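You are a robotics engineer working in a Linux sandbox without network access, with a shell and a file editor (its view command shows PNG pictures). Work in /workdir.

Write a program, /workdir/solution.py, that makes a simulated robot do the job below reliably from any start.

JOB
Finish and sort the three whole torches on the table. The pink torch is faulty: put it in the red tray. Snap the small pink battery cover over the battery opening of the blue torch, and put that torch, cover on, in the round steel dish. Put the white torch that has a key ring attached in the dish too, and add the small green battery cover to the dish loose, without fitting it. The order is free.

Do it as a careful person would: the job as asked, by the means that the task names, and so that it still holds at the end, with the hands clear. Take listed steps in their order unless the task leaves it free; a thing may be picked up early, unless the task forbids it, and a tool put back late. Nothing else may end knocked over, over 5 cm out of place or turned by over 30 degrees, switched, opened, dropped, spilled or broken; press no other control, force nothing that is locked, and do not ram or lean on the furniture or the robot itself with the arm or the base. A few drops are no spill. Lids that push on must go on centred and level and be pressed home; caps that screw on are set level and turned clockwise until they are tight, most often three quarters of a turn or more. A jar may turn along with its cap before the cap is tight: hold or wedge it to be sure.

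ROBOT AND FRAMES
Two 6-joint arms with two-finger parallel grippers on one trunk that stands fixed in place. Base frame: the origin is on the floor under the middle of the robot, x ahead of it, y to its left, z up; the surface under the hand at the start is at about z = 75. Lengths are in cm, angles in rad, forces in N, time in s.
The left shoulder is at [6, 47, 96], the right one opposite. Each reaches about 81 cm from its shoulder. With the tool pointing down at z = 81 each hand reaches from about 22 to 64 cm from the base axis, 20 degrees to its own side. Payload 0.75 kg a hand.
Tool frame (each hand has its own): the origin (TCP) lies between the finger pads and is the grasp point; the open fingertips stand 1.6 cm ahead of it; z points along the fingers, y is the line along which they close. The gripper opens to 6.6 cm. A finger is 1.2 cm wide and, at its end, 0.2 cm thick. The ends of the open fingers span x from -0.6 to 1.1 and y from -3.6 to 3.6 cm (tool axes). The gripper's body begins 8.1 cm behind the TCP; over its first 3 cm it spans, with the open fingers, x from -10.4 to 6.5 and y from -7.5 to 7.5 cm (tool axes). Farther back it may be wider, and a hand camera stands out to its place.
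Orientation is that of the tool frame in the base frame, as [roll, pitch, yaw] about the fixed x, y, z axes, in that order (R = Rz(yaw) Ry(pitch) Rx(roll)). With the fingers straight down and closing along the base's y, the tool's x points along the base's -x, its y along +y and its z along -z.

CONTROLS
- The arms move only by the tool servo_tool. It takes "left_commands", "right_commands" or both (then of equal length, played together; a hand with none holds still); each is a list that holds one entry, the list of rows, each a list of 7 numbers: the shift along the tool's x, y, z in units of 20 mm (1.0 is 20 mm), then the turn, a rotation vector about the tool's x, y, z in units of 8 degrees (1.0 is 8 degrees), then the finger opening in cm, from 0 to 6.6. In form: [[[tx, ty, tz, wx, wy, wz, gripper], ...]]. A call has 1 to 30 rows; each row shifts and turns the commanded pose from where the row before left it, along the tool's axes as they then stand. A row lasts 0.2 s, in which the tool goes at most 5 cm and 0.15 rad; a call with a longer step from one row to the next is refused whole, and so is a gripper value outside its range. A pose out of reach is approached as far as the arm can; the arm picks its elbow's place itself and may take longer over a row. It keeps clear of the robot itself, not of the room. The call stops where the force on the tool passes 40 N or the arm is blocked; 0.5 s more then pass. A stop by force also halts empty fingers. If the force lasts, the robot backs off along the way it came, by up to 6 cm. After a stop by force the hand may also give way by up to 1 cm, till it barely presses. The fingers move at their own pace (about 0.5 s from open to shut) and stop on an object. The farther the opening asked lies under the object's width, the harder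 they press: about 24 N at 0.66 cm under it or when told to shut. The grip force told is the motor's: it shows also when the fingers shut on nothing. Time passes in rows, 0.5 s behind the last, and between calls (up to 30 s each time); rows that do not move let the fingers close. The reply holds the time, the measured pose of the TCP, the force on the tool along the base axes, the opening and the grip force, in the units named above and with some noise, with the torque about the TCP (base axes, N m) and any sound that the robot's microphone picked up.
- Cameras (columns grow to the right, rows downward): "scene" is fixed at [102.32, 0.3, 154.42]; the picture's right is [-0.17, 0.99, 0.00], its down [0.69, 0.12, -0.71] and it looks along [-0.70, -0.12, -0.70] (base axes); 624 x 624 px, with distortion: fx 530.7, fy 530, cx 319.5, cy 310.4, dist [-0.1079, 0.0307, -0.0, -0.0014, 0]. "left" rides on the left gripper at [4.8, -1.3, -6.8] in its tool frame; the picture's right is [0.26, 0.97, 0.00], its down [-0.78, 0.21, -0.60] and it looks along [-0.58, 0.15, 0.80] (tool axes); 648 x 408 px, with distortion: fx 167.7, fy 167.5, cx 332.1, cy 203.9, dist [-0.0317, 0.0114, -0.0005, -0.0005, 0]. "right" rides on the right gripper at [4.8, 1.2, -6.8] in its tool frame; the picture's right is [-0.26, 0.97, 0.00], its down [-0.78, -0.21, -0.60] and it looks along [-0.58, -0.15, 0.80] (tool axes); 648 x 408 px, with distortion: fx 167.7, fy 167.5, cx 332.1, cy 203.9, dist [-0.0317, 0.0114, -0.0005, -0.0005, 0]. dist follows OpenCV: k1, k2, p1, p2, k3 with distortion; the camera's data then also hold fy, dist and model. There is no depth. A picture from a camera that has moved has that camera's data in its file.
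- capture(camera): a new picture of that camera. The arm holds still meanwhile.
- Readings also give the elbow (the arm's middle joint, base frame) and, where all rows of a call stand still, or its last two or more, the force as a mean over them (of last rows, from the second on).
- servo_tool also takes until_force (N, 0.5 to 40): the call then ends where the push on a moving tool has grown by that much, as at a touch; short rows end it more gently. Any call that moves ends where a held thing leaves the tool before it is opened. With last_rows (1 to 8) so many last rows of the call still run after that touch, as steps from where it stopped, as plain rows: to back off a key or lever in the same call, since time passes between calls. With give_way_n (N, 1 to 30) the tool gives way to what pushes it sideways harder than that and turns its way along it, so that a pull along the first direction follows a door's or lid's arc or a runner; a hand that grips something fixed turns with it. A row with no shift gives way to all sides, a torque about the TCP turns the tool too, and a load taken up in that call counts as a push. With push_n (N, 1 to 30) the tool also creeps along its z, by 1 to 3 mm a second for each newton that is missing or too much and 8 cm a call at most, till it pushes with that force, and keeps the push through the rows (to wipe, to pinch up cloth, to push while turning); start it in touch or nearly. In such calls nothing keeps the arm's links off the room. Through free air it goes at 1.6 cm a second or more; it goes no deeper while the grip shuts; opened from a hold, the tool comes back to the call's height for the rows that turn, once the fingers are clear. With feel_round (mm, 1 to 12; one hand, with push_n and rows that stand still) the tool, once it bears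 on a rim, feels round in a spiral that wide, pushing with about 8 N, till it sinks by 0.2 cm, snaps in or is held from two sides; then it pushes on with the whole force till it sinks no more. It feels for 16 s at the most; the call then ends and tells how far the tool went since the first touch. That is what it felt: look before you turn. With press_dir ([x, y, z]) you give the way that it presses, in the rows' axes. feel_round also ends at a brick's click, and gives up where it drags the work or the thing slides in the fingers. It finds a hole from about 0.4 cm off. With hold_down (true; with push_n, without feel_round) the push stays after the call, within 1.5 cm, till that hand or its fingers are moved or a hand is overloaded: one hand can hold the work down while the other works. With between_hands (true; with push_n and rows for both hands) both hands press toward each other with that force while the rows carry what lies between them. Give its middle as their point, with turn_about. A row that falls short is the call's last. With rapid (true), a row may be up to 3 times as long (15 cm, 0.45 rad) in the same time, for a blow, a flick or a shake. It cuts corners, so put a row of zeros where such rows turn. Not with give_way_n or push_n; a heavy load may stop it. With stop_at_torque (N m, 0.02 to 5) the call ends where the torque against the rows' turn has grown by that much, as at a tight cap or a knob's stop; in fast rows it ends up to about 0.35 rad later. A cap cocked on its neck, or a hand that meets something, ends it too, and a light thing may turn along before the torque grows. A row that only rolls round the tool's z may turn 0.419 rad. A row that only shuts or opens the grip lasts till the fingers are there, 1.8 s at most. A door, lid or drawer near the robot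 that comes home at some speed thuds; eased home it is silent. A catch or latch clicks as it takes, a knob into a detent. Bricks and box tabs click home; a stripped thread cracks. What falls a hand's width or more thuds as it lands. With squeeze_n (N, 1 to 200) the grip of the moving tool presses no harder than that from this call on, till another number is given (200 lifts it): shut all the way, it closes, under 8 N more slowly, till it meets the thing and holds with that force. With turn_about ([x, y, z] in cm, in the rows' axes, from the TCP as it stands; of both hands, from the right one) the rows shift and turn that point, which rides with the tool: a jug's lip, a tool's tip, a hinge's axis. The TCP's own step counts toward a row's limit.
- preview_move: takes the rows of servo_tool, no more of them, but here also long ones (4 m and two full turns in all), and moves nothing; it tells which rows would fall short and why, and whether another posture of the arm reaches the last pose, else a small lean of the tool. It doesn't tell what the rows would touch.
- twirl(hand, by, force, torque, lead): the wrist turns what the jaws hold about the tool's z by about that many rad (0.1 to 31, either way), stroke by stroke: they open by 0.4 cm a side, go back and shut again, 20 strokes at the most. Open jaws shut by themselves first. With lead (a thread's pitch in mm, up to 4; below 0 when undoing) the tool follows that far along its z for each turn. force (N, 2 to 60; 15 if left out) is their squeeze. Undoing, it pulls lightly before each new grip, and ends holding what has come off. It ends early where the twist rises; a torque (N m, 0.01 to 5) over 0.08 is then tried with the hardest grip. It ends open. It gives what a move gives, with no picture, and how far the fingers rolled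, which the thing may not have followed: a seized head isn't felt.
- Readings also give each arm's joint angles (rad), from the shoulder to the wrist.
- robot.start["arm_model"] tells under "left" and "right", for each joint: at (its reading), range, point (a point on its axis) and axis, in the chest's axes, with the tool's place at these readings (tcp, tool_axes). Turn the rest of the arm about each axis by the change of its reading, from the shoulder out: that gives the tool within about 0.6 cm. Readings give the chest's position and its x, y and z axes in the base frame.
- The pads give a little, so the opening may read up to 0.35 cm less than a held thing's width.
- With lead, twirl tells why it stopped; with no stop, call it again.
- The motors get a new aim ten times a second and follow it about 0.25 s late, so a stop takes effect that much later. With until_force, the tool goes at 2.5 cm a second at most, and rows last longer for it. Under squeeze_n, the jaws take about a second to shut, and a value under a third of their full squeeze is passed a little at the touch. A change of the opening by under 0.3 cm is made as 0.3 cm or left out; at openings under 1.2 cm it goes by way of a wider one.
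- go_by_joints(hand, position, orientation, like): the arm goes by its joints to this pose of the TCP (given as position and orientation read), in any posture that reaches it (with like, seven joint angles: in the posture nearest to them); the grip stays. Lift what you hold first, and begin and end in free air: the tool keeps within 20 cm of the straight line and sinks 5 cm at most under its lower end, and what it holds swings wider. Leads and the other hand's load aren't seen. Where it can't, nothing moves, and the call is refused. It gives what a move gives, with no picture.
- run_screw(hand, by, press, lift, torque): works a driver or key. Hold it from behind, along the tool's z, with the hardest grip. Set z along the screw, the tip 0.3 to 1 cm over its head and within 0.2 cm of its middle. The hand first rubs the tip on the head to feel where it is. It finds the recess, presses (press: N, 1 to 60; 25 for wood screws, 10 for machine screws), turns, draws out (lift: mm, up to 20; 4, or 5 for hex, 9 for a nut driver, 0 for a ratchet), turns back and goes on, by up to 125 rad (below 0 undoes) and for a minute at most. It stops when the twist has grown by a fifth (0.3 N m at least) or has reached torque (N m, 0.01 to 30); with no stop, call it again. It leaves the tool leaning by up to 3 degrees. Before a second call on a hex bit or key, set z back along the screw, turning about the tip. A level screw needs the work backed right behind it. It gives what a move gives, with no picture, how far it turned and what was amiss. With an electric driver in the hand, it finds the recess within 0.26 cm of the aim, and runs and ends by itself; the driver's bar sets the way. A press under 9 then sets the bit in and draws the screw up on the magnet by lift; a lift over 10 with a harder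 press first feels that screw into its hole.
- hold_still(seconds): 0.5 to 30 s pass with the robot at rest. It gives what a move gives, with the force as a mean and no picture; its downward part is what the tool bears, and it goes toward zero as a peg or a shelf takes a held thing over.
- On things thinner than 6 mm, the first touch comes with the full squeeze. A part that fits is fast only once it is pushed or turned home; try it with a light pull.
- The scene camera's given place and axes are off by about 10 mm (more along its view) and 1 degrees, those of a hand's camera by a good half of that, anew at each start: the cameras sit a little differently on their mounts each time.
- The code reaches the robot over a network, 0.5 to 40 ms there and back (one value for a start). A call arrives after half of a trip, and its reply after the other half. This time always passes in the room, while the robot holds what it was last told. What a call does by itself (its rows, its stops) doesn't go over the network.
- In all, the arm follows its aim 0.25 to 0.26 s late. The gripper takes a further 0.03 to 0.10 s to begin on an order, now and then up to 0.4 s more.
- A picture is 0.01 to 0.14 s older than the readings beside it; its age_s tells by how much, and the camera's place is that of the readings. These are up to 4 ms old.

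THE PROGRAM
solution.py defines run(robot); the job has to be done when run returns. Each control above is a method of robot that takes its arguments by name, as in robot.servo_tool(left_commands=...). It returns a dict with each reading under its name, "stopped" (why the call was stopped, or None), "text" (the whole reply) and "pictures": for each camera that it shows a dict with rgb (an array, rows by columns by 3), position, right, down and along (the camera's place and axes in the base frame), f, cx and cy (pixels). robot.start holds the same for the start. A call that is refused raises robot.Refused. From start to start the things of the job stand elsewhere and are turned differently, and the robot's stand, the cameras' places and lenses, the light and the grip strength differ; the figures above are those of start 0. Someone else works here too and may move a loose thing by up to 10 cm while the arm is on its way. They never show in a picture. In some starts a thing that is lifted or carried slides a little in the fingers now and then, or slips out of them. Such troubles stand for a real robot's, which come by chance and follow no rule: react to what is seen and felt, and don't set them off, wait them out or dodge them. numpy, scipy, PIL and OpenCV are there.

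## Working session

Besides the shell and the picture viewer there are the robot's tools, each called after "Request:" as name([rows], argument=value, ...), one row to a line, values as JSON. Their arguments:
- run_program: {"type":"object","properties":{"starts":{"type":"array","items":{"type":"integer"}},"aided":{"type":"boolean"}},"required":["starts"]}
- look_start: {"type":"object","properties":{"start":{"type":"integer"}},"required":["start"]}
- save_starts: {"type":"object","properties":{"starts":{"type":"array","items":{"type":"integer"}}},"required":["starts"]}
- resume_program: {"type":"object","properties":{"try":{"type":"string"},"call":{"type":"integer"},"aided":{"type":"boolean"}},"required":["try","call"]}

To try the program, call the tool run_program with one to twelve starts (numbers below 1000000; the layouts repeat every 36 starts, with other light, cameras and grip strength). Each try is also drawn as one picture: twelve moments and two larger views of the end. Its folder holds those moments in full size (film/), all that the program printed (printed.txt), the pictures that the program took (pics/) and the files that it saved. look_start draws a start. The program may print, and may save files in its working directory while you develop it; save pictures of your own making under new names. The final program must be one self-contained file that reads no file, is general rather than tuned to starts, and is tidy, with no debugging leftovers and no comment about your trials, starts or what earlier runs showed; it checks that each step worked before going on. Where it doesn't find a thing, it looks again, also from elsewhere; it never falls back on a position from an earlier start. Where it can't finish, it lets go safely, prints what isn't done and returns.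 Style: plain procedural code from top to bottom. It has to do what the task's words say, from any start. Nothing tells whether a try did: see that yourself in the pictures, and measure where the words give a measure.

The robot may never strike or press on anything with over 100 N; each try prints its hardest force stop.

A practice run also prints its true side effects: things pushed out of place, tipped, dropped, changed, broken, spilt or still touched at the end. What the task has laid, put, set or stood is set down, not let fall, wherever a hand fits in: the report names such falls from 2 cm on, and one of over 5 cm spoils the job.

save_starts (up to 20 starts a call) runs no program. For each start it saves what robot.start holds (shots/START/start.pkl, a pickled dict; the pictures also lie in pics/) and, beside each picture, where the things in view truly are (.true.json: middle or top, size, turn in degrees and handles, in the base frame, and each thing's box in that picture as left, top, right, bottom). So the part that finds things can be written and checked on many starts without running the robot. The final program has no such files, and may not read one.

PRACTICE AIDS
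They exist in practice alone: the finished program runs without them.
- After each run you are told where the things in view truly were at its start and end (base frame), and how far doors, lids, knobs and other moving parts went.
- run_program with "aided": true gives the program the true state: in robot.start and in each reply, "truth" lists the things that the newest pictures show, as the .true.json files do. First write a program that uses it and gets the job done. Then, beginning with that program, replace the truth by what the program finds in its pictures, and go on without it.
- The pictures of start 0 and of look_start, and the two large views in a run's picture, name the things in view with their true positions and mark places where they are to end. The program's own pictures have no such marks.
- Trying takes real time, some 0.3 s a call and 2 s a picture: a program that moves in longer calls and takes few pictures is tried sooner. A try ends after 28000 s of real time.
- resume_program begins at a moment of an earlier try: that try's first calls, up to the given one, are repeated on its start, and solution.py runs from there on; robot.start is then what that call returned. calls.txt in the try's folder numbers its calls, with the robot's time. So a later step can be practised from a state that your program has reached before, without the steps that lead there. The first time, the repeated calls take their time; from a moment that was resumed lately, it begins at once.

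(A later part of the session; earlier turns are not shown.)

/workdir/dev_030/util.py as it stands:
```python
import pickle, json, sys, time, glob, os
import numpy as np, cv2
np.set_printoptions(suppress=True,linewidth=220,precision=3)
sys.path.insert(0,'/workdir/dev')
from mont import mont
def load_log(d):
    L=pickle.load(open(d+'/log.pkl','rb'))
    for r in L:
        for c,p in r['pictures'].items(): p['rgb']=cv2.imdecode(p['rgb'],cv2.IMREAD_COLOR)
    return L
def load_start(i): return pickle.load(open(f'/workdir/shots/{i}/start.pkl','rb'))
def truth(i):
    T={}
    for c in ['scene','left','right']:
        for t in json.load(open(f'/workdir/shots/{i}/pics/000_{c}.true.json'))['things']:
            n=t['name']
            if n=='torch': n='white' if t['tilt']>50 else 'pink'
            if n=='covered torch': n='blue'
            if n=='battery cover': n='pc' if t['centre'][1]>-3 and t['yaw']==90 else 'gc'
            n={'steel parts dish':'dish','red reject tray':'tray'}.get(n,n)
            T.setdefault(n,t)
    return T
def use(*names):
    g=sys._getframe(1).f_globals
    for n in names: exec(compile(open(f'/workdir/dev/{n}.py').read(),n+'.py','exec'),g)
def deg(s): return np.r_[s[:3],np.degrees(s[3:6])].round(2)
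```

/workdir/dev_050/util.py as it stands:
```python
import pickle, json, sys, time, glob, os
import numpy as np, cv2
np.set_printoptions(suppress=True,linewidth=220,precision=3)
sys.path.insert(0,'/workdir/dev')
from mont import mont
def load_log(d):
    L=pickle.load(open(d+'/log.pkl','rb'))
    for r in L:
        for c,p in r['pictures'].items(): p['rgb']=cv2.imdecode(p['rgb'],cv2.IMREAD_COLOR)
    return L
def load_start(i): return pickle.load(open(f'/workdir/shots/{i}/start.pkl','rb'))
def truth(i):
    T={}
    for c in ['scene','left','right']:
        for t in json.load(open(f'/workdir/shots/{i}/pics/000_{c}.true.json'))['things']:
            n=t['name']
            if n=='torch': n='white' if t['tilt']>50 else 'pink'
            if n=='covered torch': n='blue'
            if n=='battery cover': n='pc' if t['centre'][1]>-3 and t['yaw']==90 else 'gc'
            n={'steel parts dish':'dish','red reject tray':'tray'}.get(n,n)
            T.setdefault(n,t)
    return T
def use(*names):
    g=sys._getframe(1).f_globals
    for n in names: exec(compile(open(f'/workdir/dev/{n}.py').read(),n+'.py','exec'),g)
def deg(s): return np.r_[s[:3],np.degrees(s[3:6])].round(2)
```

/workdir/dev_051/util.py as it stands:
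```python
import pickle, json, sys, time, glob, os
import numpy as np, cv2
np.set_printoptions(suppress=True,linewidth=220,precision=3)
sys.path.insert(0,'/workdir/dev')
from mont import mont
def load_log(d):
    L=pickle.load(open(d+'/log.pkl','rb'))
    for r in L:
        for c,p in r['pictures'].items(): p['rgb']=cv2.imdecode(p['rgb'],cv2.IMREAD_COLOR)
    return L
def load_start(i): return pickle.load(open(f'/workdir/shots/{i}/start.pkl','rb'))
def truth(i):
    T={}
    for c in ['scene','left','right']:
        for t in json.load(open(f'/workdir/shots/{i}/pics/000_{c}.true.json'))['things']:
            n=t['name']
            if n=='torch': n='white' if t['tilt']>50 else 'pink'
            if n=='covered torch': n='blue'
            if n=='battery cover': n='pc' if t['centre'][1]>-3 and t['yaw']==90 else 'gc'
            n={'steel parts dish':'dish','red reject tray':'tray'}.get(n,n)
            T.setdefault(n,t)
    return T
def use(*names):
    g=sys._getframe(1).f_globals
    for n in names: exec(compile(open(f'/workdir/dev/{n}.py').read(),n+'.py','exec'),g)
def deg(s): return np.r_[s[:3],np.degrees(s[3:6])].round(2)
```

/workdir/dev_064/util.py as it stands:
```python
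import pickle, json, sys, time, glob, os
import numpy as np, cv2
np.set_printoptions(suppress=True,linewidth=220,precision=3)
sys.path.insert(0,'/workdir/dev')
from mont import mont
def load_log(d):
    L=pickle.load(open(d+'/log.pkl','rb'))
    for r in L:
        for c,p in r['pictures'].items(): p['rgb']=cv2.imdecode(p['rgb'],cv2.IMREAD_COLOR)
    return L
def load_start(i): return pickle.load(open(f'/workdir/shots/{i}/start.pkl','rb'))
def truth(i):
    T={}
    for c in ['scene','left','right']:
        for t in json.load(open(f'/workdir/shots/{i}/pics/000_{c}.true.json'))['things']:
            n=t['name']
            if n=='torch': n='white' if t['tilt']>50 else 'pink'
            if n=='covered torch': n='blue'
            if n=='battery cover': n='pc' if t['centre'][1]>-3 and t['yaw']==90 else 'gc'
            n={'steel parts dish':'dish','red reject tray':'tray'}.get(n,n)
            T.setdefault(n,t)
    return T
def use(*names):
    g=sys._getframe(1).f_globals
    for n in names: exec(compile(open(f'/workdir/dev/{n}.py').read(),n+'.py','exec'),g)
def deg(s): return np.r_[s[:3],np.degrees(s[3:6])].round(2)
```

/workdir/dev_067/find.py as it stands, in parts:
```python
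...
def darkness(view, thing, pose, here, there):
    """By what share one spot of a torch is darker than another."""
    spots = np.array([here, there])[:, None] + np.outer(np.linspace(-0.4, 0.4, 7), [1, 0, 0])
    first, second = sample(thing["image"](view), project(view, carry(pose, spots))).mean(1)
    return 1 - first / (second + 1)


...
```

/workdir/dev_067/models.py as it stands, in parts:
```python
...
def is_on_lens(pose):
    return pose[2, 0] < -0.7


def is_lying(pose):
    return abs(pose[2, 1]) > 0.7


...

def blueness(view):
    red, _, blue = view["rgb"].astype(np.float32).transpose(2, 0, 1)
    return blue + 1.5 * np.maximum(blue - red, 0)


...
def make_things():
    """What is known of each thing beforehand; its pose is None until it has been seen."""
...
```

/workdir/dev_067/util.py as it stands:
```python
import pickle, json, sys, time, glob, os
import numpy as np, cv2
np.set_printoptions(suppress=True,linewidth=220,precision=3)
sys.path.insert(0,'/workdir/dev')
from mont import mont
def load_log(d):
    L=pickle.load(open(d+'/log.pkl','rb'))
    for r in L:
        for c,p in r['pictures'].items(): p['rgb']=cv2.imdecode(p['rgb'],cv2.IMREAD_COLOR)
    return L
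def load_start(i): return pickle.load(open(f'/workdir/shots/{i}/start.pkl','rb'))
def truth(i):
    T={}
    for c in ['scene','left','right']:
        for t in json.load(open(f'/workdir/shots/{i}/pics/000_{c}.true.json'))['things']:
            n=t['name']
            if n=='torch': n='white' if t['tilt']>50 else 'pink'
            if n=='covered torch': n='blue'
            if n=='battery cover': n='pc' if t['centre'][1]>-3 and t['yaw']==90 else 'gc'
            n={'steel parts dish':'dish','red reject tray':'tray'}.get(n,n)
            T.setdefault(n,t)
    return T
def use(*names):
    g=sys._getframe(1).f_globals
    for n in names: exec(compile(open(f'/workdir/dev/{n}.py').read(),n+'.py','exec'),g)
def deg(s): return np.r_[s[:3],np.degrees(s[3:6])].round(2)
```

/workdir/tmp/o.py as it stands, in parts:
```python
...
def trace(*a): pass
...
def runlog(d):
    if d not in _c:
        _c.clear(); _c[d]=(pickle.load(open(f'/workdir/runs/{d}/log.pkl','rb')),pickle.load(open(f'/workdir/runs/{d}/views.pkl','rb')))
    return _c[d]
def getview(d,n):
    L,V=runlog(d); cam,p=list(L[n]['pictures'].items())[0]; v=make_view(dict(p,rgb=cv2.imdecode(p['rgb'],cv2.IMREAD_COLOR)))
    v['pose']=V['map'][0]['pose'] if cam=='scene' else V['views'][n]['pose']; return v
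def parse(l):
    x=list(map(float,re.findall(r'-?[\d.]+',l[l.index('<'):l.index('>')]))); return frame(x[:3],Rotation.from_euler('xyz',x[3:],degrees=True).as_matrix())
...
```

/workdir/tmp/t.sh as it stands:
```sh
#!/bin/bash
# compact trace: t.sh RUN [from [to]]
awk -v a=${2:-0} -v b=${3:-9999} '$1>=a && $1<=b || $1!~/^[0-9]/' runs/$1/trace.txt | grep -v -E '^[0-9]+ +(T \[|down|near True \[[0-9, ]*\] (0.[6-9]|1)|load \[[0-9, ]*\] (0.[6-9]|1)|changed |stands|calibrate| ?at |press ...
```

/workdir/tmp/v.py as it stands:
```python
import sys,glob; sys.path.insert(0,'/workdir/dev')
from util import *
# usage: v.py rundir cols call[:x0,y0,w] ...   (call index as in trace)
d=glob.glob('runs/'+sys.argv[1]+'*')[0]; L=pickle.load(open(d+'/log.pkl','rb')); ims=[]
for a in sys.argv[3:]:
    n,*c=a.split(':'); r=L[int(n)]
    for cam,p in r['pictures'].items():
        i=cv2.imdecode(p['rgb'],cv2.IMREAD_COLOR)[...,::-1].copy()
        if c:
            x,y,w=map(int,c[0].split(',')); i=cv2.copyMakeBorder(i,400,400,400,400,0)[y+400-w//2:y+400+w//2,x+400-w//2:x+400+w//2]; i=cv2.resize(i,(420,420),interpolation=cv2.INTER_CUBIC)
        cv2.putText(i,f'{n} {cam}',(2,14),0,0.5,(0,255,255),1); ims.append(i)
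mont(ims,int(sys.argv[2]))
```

```bash
cd /workdir; W=150 tmp/t.sh 070_start13 0 28; W=150 tmp/t.sh 070_start13 105 260
```

```text
26 map 7
27   sight dish 0.91 <[ 49.85 -14.94  75.01] [ 1.  3. -0.]>
27   sight tray 0.9 <[39.72 28.54 75.  ] [ 1.  1. 14.]>
27   sight pink torch 0.92 <[42.42 -3.12 76.5 ] [   0.    7. -135.]>
27   sight white torch 0.88 <[ 65.21 -33.35  76.2 ] [-97.   1. -69.]> 0.62 [58.4   3.43]
27   sight blue torch 0.81 <[ 32.96 -15.87  76.5 ] [ -0.   7. -14.]> 0.57 [52.48 34.06] 0.56 [64.95 39.71]
27   sight pink cover 0.92 <[35.62  0.45 75.  ] [  0.  -0. -89.]>
27   sight green cover 0.93 <[ 24.13 -30.33  75.  ] [  0.  -0. -32.]>
27 reach pink torch 1.4 0.5
105  shut 2.47 2.78 [ 0.06 -0.   -0.07 -0.   -0.    0.  ]
105 put in white torch <[ 46.77 -14.03  78.22] [174.   9. 178.]>
121   sight dish 0.9 <[ 49.85 -14.92  75.01] [ 0.  3. -0.]>
121   sight white torch 0.67 <[ 49.41 -13.15  76.5 ] [  -0.    7. -172.]> 0.6 [58.38  3.46]
121 SORTED white torch True True
121 reach pink cover 0.4 0.4
124 confirm pink cover 0.94 [180] <[35.66  0.3  75.  ] [ 0. -0. 88.]>
124 pick left pink cover (0, -12, 0, -0.2) 1.27
130  hollow 0.002
131 reach pink cover 0.8 0.4
131 reach blue torch 100.0 0.3
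135 confirm blue torch 0.88 [189] <[ 32.96 -15.87  76.51] [  1.   7. -14.]>
135 pick right blue torch (0, 0, 0, 2.4) 2.6
143  shut 2.44 2.6 [-0.04  0.   -0.03 -0.   -0.1   0.  ]
143 set down blue torch <[30.  -2.  76.5] [  0.   7. 120.]>
158   sight blue torch 0.91 <[31.46 -0.98 76.2 ] [-97.  -0. 138.]> 0.58 [52.5  34.09] 0.55 [64.94 39.75]
158 reach blue torch 1.2 0.4
161 confirm blue torch 0.82 [254] <[31.57 -1.06 76.22] [-97.  -0. 139.]>
161 pick right blue torch (0, 24, 0, -1.1) 3.27
169  shut 2.96 3.27 [ 0.02  0.   -0.01 -0.    0.1  -0.  ]
169 set down blue torch <[40.   -2.   78.15] [90. 90.  0.]>
172  load [0, 68] 0.31 [ 0.08  0.1   0.    0.   -0.2   1.  ]
176  load [0, 0] 0.35 [ 0.13  0.12  0.02  0.   -0.5   3.8 ]
186 confirm blue torch 0.69 [0, 229] <[40.08 -1.61 78.3 ] [-170.   89.  114.]>
188 confirm blue torch 0.73 [229] <[40.1  -1.61 78.31] [-178.   88.  100.]>
188 pick right blue torch (0, 40, 0, -1.1) 2.36
197  shut 2.16 2.36 [-0.03 -0.   -0.01  0.   -0.1  -0.  ]
198  window 0.033211112
198 set down blue torch <[ 34.  -10.   76.5] [  0.   7. -60.]>
201  load [207] 0.58 [0.1  0.04 0.09 2.1  4.9  2.  ]
213   sight blue torch 0.66 <[33.81 -9.88 76.2 ] [-97.  -0. -62.]> 0.56 [64.93 39.76] 0.56 [52.48 34.08]
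213 reach blue torch 0.7 0.2
216 confirm blue torch 0.83 [261] <[34.   -9.99 76.5 ] [ -0.   7. -60.]>
216 pick right blue torch (0, 24, 0, -1.1) 2.36
226  shut 2.16 2.36 [ 0.    0.   -0.06 -0.    0.1  -0.  ]
226 set down blue torch <[30.   -6.   78.15] [60. 90.  0.]>
229  load [0, 47] 0.55 [-0.13 -0.01 -0.05 -0.2  -4.3   0.  ]
232  load [20, 0] 0.58 [-0.1  -0.01 -0.07 -0.3  -2.8   0.1 ]
241 confirm blue torch 0.68 [223] <[30.05 -5.88 78.31] [171.  89. 107.]>
241 pick right blue torch (0, 40, 0, -1.1) 2.36
250  shut 2.16 2.36 [ 0.04 -0.   -0.01 -0.    0.   -0.  ]
251  window 0.021005452
251 set down blue torch <[38.  -8.  76.5] [  0.   7. -30.]>
```

```bash
cd /workdir; grep -E "window|sight blue|confirm blue" runs/070_start13/trace.txt | awk '$1>250' | cut -c1-100 | head -30; python tmp/v.py 070_start13 4 135:332,180,120 161:332,180,120 186:332,180,120 198:332,200,200 216:332,180,120 241:332,180,120 251:332,200,200 229:332,200,300
```

```text
251  window 0.021005452
264   sight blue torch 0.79 <[38.21 -7.67 76.5 ] [ -1.   7. -30.]> 0.57 [52.47 34.05] 0.55 [64.94 39
267 confirm blue torch 0.78 [320] <[38.01 -7.61 76.52] [ -1.   6. -28.]>
270   sight blue torch 0.78 <[38.21 -7.67 76.5 ] [ -1.   7. -30.]> 0.56 [52.48 34.07] 0.55 [64.93 39
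273 confirm blue torch 0.77 [313] <[38.03 -7.62 76.51] [ -0.   6. -28.]>
276   sight blue torch 0.77 <[38.21 -7.67 76.5 ] [ -1.   7. -30.]> 0.59 [52.5  34.07] 0.55 [64.94 39
291 confirm blue torch 0.79 [317] <[38.02 -7.6  76.52] [ -1.   6. -28.]>
294   sight blue torch 0.78 <[38.21 -7.67 76.5 ] [ -1.   7. -30.]> 0.59 [52.5  34.08] 0.56 [64.94 39
297 confirm blue torch 0.77 [304] <[38.07 -7.63 76.51] [ -1.   7. -29.]>
300   sight blue torch 0.79 <[38.21 -7.67 76.5 ] [ -1.   7. -30.]> 0.58 [52.47 34.07]
303 confirm blue torch 0.76 [309] <[38.07 -7.64 76.51] [ -1.   7. -28.]>
306   sight blue torch 0.79 <[38.21 -7.67 76.5 ] [ -1.   7. -30.]> 0.56 [52.47 34.09]
309 confirm blue torch 0.78 [308] <[38.01 -7.6  76.52] [ -1.   5. -28.]>
312   sight blue torch 0.77 <[38.21 -7.67 76.5 ] [ -1.   7. -30.]> 0.59 [52.45 34.07] 0.55 [64.94 39
315 confirm blue torch 0.78 [308] <[38.01 -7.6  76.51] [ -0.   6. -28.]>
318   sight blue torch 0.79 <[38.21 -7.67 76.5 ] [ -1.   7. -30.]> 0.55 [64.94 39.75]
321 confirm blue torch 0.76 [306] <[38.07 -7.64 76.51] [ -1.   7. -28.]>
324   sight blue torch 0.8 <[38.21 -7.67 76.5 ] [ -1.   7. -30.]> 0.57 [52.5  34.09] 0.56 [64.94 39.
338 confirm blue torch 0.77 [309] <[38.01 -7.6  76.52] [ -1.   5. -28.]>
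341   sight blue torch 0.78 <[38.21 -7.67 76.5 ] [ -1.   7. -30.]> 0.58 [52.49 34.07] 0.56 [64.95 39
344 confirm blue torch 0.76 [306] <[38.05 -7.63 76.51] [ -1.   7. -28.]>
347   sight blue torch 0.79 <[38.21 -7.67 76.5 ] [ -1.   7. -30.]> 0.58 [52.46 34.06] 0.55 [64.94 39
350 confirm blue torch 0.77 [315] <[38.05 -7.62 76.51] [ -0.   6. -29.]>
353   sight blue torch 0.77 <[38.21 -7.67 76.5 ] [ -1.   7. -30.]> 0.58 [52.48 34.06] 0.56 [64.93 39
356 confirm blue torch 0.76 [310] <[38.06 -7.63 76.51] [ -1.   6. -28.]>
359   sight blue torch 0.77 <[38.21 -7.67 76.5 ] [ -1.   7. -30.]> 0.57 [52.46 34.06] 0.55 [64.94 39
362 confirm blue torch 0.78 [320] <[38.03 -7.62 76.52] [ -1.   6. -28.]>
365   sight blue torch 0.8 <[38.21 -7.67 76.5 ] [ -1.   7. -30.]> 0.58 [52.47 34.09] 0.56 [64.94 39.
368 confirm blue torch 0.78 [311] <[38.05 -7.62 76.51] [ -1.   6. -28.]>
371   sight blue torch 0.79 <[38.21 -7.67 76.5 ] [ -1.   7. -30.]> 0.57 [52.5  34.09]
```

View /workdir/tmp/m.png

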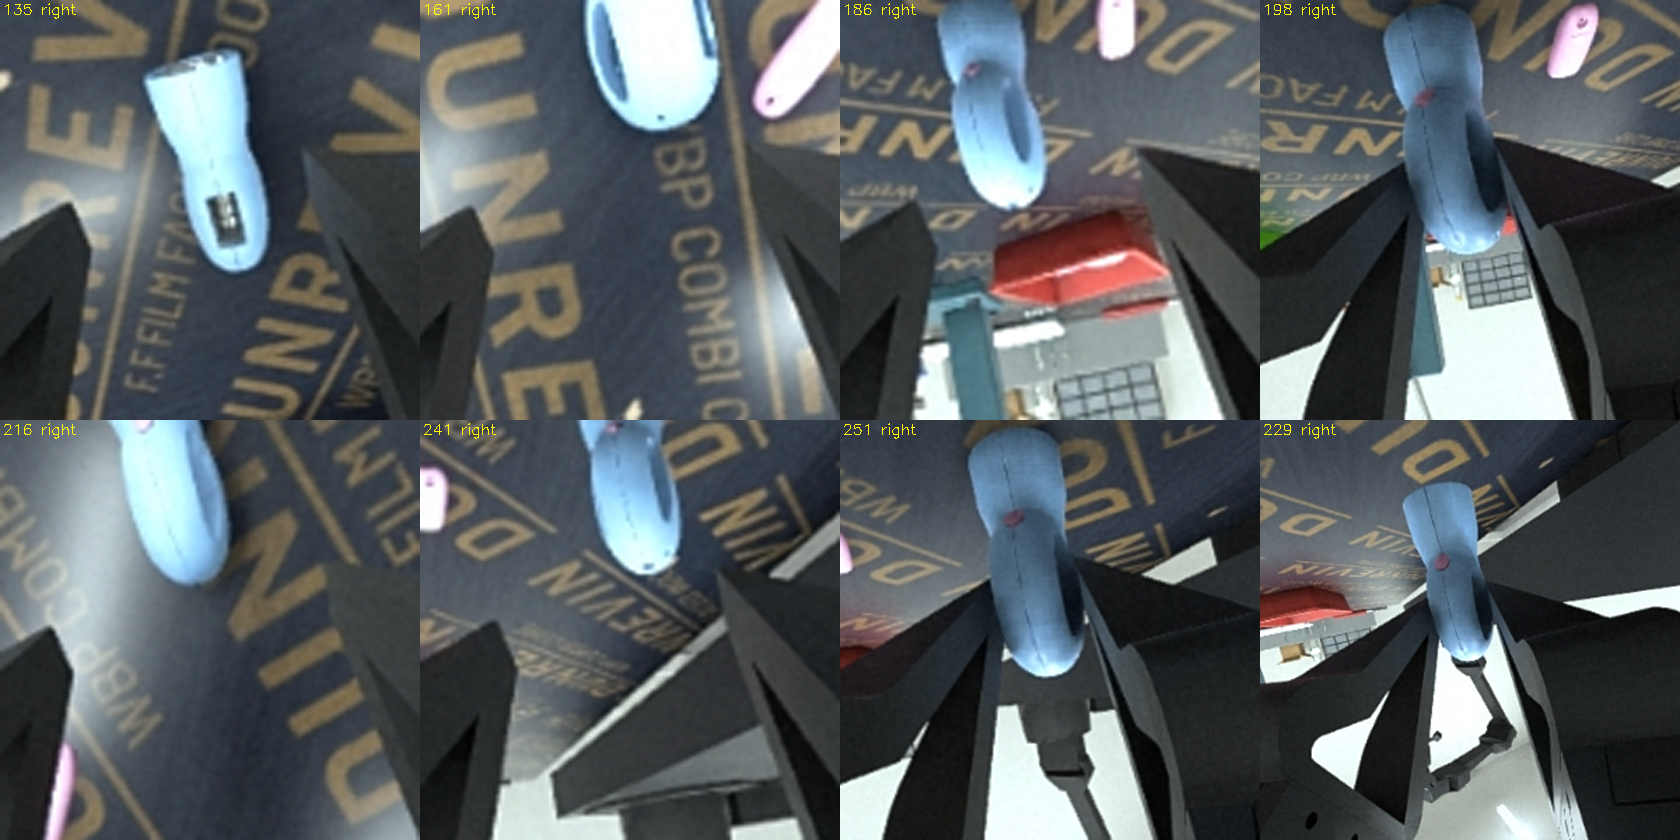

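```bash
cd /workdir; cat > tmp/d1.py <<'E'
from o import *
import os
T=make_things()['blue torch']
chan={'blueness':blueness,'red':lambda v:v['rgb'][...,0].astype(np.float32),'green':lambda v:v['rgb'][...,1].astype(np.float32)}
for f in sorted(glob.glob('/workdir/runs/0[5-7]*/trace.txt')):
    d=f.split('/')[-2]; ls=open(f).read().split('\n')
    if not os.path.exists(f.replace('trace.txt','views.pkl')): continue
    for i,l in enumerate(ls):
        if 'confirm blue' in l and '<' in l:
            p=parse(l)
            if is_lying(p) and not is_on_lens(p):
                n=int(l.split()[0])
                try: v=getview(d,n)
                except Exception: continue
                s=np.sign(p[2,1]); w=next((x.split()[-1][:4] for x in ls[i:] if ' window' in x),None)
                print(d,n,l.split()[4],[round(float(darkness(v,dict(T,image=c),p,[-1.1,0.8*s,-0.55],[-1.1,0.8*s,0.7])),2) for c in chan.values()],'window',w)
E
python tmp/d1.py
```

```text
052_start6 159 0.81 [-0.14, 0.12, 0.02] window None
055_start19 118 0.84 [0.45, 0.65, 0.6] window 0.69
055_start19 212 0.56 [0.04, -0.08, -0.04] window 0.50
067_start61 152 0.82 [0.15, -0.13, -0.05] window 0.23
067_start71 178 0.77 [0.05, 0.21, 0.17] window 0.68
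070_start13 161 0.82 [0.11, -0.08, 0.01] window 0.03
```

```bash
cd /workdir; cat mk.sh; wc -l dev/*.py; cat dev/act.py
```

```text
#!/bin/bash
cd /workdir/dev; cat geo.py kin.py arm.py reg.py fing.py shape.py models.py col.py find.py see.py plan.py act.py job.py spy.py ${1:+$1.py} > ../solution.py; cd ..; python -m py_compile solution.py
   321 dev/act.py
   214 dev/arm.py
    42 dev/base.py
    43 dev/col.py
    10 dev/crop.py
    38 dev/e1.py
    57 dev/e10.py
    60 dev/e11.py
    24 dev/e12.py
    25 dev/e2.py
    29 dev/e3.py
    31 dev/e4.py
    13 dev/e5.py
    29 dev/e6.py
    61 dev/e7.py
    19 dev/e8.py
    20 dev/e9.py
   114 dev/find.py
    71 dev/fing.py
    13 dev/flip.py
   106 dev/geo.py
    21 dev/hg.py
    30 dev/hook.py
    25 dev/hook2.py
   277 dev/job.py
    40 dev/kin.py
    92 dev/models.py
    11 dev/mont.py
     1 dev/only.py
   187 dev/plan.py
   141 dev/reg.py
    79 dev/see.py
    91 dev/shape.py
    78 dev/spy.py
    26 dev/util.py
    29 dev/x1.py
    27 dev/x2.py
    14 dev/x3.py
    21 dev/x4.py
     9 dev/x5.py
    11 dev/x6.py
     5 dev/x7.py
    23 dev/x8.py
  2578 total


# ---------------------------------------------------------------- finding, taking and setting down

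def is_look_alike(world, view, thing, pose, merit):
    """Whether a sighting is rather another thing of the job, something that lay there while the thing was
    known to be elsewhere, or something that has twice been ruled out."""
    for other in world["things"].values():
        if other is not thing and other["pose"] is not None and "flat" in other and "flat" in thing:
            if other["length"] >= thing["length"] and distance(other["pose"], pose) < 2.2:
                return other["colour"] == thing["colour"] or thing["colour"] == "white"
    if view.get("fixed") and thing["origin"] is not None and distance(thing["origin"], pose) > 4:
        if not has_changed(world["first view"], view, dict(thing, pose=pose)):
            return True
    return sum(distance(place, pose) < 2 and merit < most + 0.08 for most, place in thing["misses"]) >= 2


def sight(world, view, thing, middle=(46, -3), reach=(29, 47), leeway=0.0):
    """Takes the thing's pose from a picture; tells whether it was there."""
    found = search(view, thing, middle, reach)
    trace("  sight", thing["name"], *[(round(merit, 2), pose if k == 0 else pose[:2, 3]) for k, (merit, pose) in enumerate(found)])
    for merit, pose in found:
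        if merit > thing["merit"] - leeway and not is_look_alike(world, view, thing, pose, merit):
            thing["pose"] = pose
            thing["misses"] += 2 * [other for other in found if other[0] < merit - 0.08]
            return True
    return False


def find(world, thing):
    """Looks for a thing all over the table: with the scene camera, then with the hands from several places.
    For a cover, which a vessel's rim can half hide, a poor sighting will do in the end."""
    free, glimpses = [arm for arm in world["arms"] if not arm["load"]], []
    for arm in free:
        park(arm)
    if sight(world, scene_view(world), thing):
        return True
    for arm in free:
        side = 1 if arm["side"] == "left" else -1
        for x, y in ((30, 26), (48, 22), (48, 4), (30, 6)):
            move(arm, hand([x, y * side, 98], -0.5 * side))
            glimpses.append((look(world, arm), thing, (x + 6, (y - 3) * side), 17))
            if sight(world, *glimpses[-1]):
                park(arm)
                return True
        park(arm)
    if thing.get("flat") and any(sight(world, *glimpse, leeway=0.1) for glimpse in glimpses):
        return True
    thing["pose"], thing["misses"] = None, [miss for miss in thing["misses"] if miss[0] < 1]
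    return False


def confirm(world, arm, thing):
    """Measures a thing from close above; forgets its pose if it isn't where it was thought to be."""
    view = look(world, arm)
    if is_on_lens(thing["pose"]):
        pose, merit = refit(view, thing, thing["pose"])
        found = merit > 0.42
    else:
        rests = [rest_of(thing, thing["pose"])] if thing["flat"] else thing["rests"]
        merit, pose = identify(view, dict(thing, rests=rests), thing["pose"][:2, 3])
        found = merit > 0.6
    trace("confirm", thing["name"], round(merit, 2), view["located"], pose)
    if not found:
        thing["misses"].append((1, thing["pose"]))
    thing["pose"] = pose if found else None
    return found


def withdraw(arm):
    """Backs the open fingers away from where they are."""
    now = tool_pose(arm)
    if not move(arm, backed(now, 4), raised(backed(now, 6), 3)):
        move(arm, raised(tool_pose(arm), 8))


def still_holds(arm):
    """Whether the load is still between the fingers; if not, the hand is cleared and the thing counts as lost."""
    load = arm["load"]
    if load and arm["opening"] > 0.55 * load["width"]:
        load["thing"]["pose"] = tool_pose(arm) @ load["pose"]
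        return True
    if load:
        trace("lost", load["thing"]["name"], arm["opening"])
        load["thing"]["pose"], arm["load"] = None, None
        set_grip(arm, load["width"] + 1.5)
        withdraw(arm)
    return False


def make_way(world, arm):
    """Parks the other hand, unless it holds something."""
    for other in world["arms"]:
        if other is not arm and not other["load"]:
            park(other)


def come_close(world, arm, thing, styles):
    """Brings the open fingers to just short of a thing in the best of the styles, looking at it again and again
    on the way. Returns that grip, or None."""
    make_way(world, arm)
    for glance in range(3):
        grip = best_grip(arm, thing, styles, obstacles(world, thing))[1]
        if grip is None:
            thing["pose"] = None
            return None
        arm["grip"], hover = grip["opening"], backed(thing["pose"] @ grip["tool"], HOVER)
        if glance and np.linalg.norm(gap(tool_pose(arm), hover) * [1, 1, 1, 10, 10, 10]) < 2.5:
            break
        if not move(arm, hover):
            return fumble(arm, thing, grip)
        if not confirm(world, arm, thing):
            return None
    trace("pick", arm["side"], thing["name"], str(grip["style"]), round(grip["width"], 2))
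    for back, least in ((3.5, 0.4), (0.9 if thing["flat"] else 0.4, 0.2)):
        through = settle(arm, backed(thing["pose"] @ grip["tool"], back), moves=2)
        view = look(world, arm)
        pose, share = refit(view, thing, thing["pose"])
        trace(" near", through, view["located"], round(share, 2), pose)
        pose = pose if share > 0.45 else thing["pose"]
        if not through or share < least or distance(pose, thing["pose"]) > 0.8:
            return fumble(arm, thing, grip)
        thing["pose"] = pose
    if thing["flat"]:
        rest = HOLLOW_UP if hollowness(view, pose) > 0.12 else DOME_UP
        trace(" hollow", round(hollowness(view, pose), 3))
        if rest is not grip["rest"]:
            thing["pose"] = refit(view, thing, on_table(*pose[:2, 3], heading(pose)) @ rest)[0]
            grip = make_grip(thing, thing["pose"], grip["style"])
            trace(" other side", thing["pose"])
    return grip


def fumble(arm, thing, grip):
    """Gives up a grip that went wrong; the thing has to be looked for anew."""
    thing["pose"] = None
    thing["fumbles"].append((arm["side"], grip["style"]))
    set_grip(arm, grip["opening"])
    withdraw(arm)


def take_hold(arm, thing, grip):
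    """Goes the last bit and shuts the fingers, which squares the thing up between them. For a cover the
    fingertips bear on the table, so as to get below its curve. Tells whether the thing is held."""
    tool = thing["pose"] @ grip["tool"]
    if thing["flat"]:
        through = settle(arm, raised(tool, 0.4), moves=2) and move(arm, raised(tool, -0.45))
    else:
        through = settle(arm, tool, 0.1)
    trace(" at", gap(tool_pose(arm), tool), arm["force"])
    slip = gap(inv(grip["tool"]), inv(tool_pose(arm)) @ thing["pose"]) * [1, 0, 1, 0, 1, 0]
    if through:
        set_grip(arm, 0, thing["squeeze"])
    if through and thing["flat"] and arm["opening"] > grip["width"]:        # held back by their friction on the table
        trace(" held back", arm["opening"])
        relax(arm)
        set_grip(arm, 0, thing["squeeze"])
    trace(" shut", arm["opening"], round(grip["width"], 2), slip)
    if not through or abs(arm["opening"] + 0.15 - grip["width"]) > 0.15 + 0.25 * grip["width"]:
        fumble(arm, thing, grip)
        return False
    arm["load"] = dict(grip, thing=thing, pose=nudged(inv(grip["tool"]), slip), source=thing["pose"])
    thing["fumbles"], thing["origin"] = [], thing["pose"] if thing["origin"] is None else thing["origin"]
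    return True


def pick(world, arm, thing, styles):
    grip = come_close(world, arm, thing, styles)
    return grip is not None and take_hold(arm, thing, grip)


def let_go(arm, room=0.9):
    set_grip(arm, arm["opening"] + room)
    arm["load"] = None
    withdraw(arm)


def measure_load(world, arm, image=None):
    """Looks, and finds how the load has slid, pivoted and rolled between the pads.
    Returns the picture, posed in the tool's frame, and the share of the load's outline found in it."""
    load, view = arm["load"], dict(look(world, arm), pose=arm["mount"])
    axis = load["pose"][:3, 0] * [1, 0, 1] / np.linalg.norm(load["pose"][::2, 0])
    jaws = frame(load["pose"][:3, 3], np.column_stack([axis, [0, 1, 0], np.cross(axis, [0, 1, 0])]))
    shape, flat = load["thing"]["shape"], load["thing"]["flat"]
    roll = 0.15 if shape is OPEN_TORCH and load["rest"] is STANDING else 0.002
    pose, share = fit_pose(shape, inv(jaws) @ load["pose"], [dict(view, pose=inv(jaws) @ arm["mount"])],
                           image or load["thing"]["image"],
                           [0.4, 0.03, 0.05 if flat else 0.25, roll, 0.02 if flat else 0.15, 0.004], (10, 5, 3, 2, 2))
    trace(" load", view["located"], round(share, 2), gap(np.eye(4), load["tool"] @ jaws @ pose))
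    if share > 0.45:
        load["pose"] = jaws @ pose
    return view, share


def carry_over(arm, goal):
    """Lifts the load and carries it to above a tool pose; tells whether it got there in the fingers."""
    lifted = [raised(pose, max(TABLE + CARRY - lowest_point(arm["load"], pose), 0)) for pose in (tool_pose(arm), goal)]
    through = move(arm, *lifted)
    return still_holds(arm) and through


def lower_onto(world, arm, pose):
    """Carries the load to a pose on the table and keeps hold of it; tells whether it got there."""
    if pose is None or not carry_over(arm, pose @ inv(arm["load"]["pose"])):
        return False
    for height in (1.0, 0.05):
        measure_load(world, arm)
        settle(arm, raised(pose @ inv(arm["load"]["pose"]), height), 0.1)
        if not still_holds(arm):
            return False
    return True


def set_down(world, arm, places):
    """Sets the load down at the best of some places, or else right below; tells whether that went as planned."""
    load = arm["load"]
    pose = place_on_table(world, arm, places)
    trace("set down", load["thing"]["name"], pose)
    planned = lower_onto(world, arm, pose)
    if arm["load"]:
        if not planned:
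            move(arm, raised(tool_pose(arm), TABLE + 0.3 - lowest_point(load, tool_pose(arm))))
            load["thing"]["pose"] = None
        move(arm, raised(tool_pose(arm), -0.2))
        relax(arm)
        let_go(arm, 2.2)
    if planned and load["rest"] is STANDING and not is_on_lens(pose):
        load["thing"]["pose"] = None                # a torch doesn't keep its balance on its narrow side
    load["thing"]["misses"] = []
    return planned


def put_back(world, arm):
    """Frees a hand, if possible where it took its load."""
    if still_holds(arm):
        load = arm["load"]
        set_down(world, arm, [(-5, [], load["source"])] + table_places(world, load["thing"], load["rest"]))


def easiest_arm(world, thing, arms, styles):
    """The cost of taking a thing where it is, and the arm that does it best."""
    tree = obstacles(world, thing)
    return min(((best_grip(arm, thing, styles, tree)[0], arm) for arm in arms), key=lambda pair: pair[0])


def draw_clear(world, cover):
    """Draws a cover away from a wall that leaves no room for a finger, with the fingertips pressed on its back.
    Tells whether there was such a wall."""
    tree, middle = obstacles(world, cover), cover["pose"][:3, 3]
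    room, nearest = tree.query(middle + [0, 0, 2])
    away = (middle - tree.data[nearest]) * [1, 1, 0]
    away /= np.linalg.norm(away)
    tools = [hand(middle + 0.2 * away + [0, 0, COVER_TOP + TIP], np.arctan2(away[1], away[0]) + swing) for swing in (0, np.pi)]
    best = cheapest(approach(arm, tool, hand_points(0.7), tree) for arm in world["arms"] for tool in tools)
    if room > 3.5 or best is None:
        return False
    arm, tool = best[1][0]
    trace("draw", arm["side"], round(best[0], 1), round(room, 1), tool, away)
    make_way(world, arm)
    arm["grip"], cover["pose"] = 0.7, None
    for back in (HOVER, 3.5, 0.8):
        if not settle(arm, backed(tool, back), moves=2):
            break
        look(world, arm)
    else:
        pressing = raised(tool, -0.5)
        move(arm, tool, pressing, frame((5 - room) * away) @ pressing, step=0.5)
        trace(" drawn", gap(tool, tool_pose(arm)), arm["force"])
    withdraw(arm)
    return True


def bring_in_reach(world, thing, arms, styles, places=list):
    """Sees to it that one of these arms can take a thing in one of these styles: where that is awkward, it is
    first moved to the best of places(). Returns that arm, or None."""
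    any_style = BY_THE_EDGES if thing["flat"] else BY_THE_HEAD
    for moved in range(4):
        if thing["pose"] is None and not find(world, thing):
            return None
        cost, arm = easiest_arm(world, thing, arms, styles)
        helping_cost, helper = easiest_arm(world, thing, world["arms"], any_style)
        trace("reach", thing["name"], round(cost, 1), round(helping_cost, 1))
        if thing["flat"] and helping_cost > 4 and moved < 2 and draw_clear(world, thing):
            continue
        if cost < min(helping_cost + 4 * (moved + 1), OUT_OF_REACH):
            return arm
        if not (pick(world, helper, thing, any_style) and set_down(world, helper, places())):
            return None
    return None


def put_in(world, arm, vessel, aside):
    """Sets the load down in a vessel, which is looked at again just before; tells whether it was let go there."""
    seen_at = None
    for _ in range(4):
        if vessel["pose"] is None and not find(world, vessel):
            return False
        goal = place_in_vessel(world, arm, vessel, aside)
        trace("put in", arm["load"]["thing"]["name"], goal)
        if goal is None or not carry_over(arm, goal):
            return False
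        if (stands_there(look(world, arm), vessel) or stands_there(scene_view(world), vessel)
                or seen_at is not None and distance(seen_at, vessel["pose"]) < 0.7):
            break
        seen_at, vessel["pose"] = vessel["pose"], None
        if not carry_over(arm, frame([*(MIDDLE - goal[:2, 3]), 0]) @ goal):
            return False
    else:
        return False
    move(arm, raised(goal, 3.8), raised(goal, 2.7))
    look(world, arm)
    for height in (2.7, 2.1, 1.5, 1.0, 0.5, 0):
        move(arm, raised(goal, height))
        trace(" down", height, gap(tool_pose(arm), raised(goal, height)), arm["force"], arm["opening"])
        if height < 2.5 and tool_pose(arm)[2, 3] - goal[2, 3] - height > 0.3:       # it has landed on something
            relax(arm)
            break
    if not still_holds(arm):
        return False
    let_go(arm)
    return True
```

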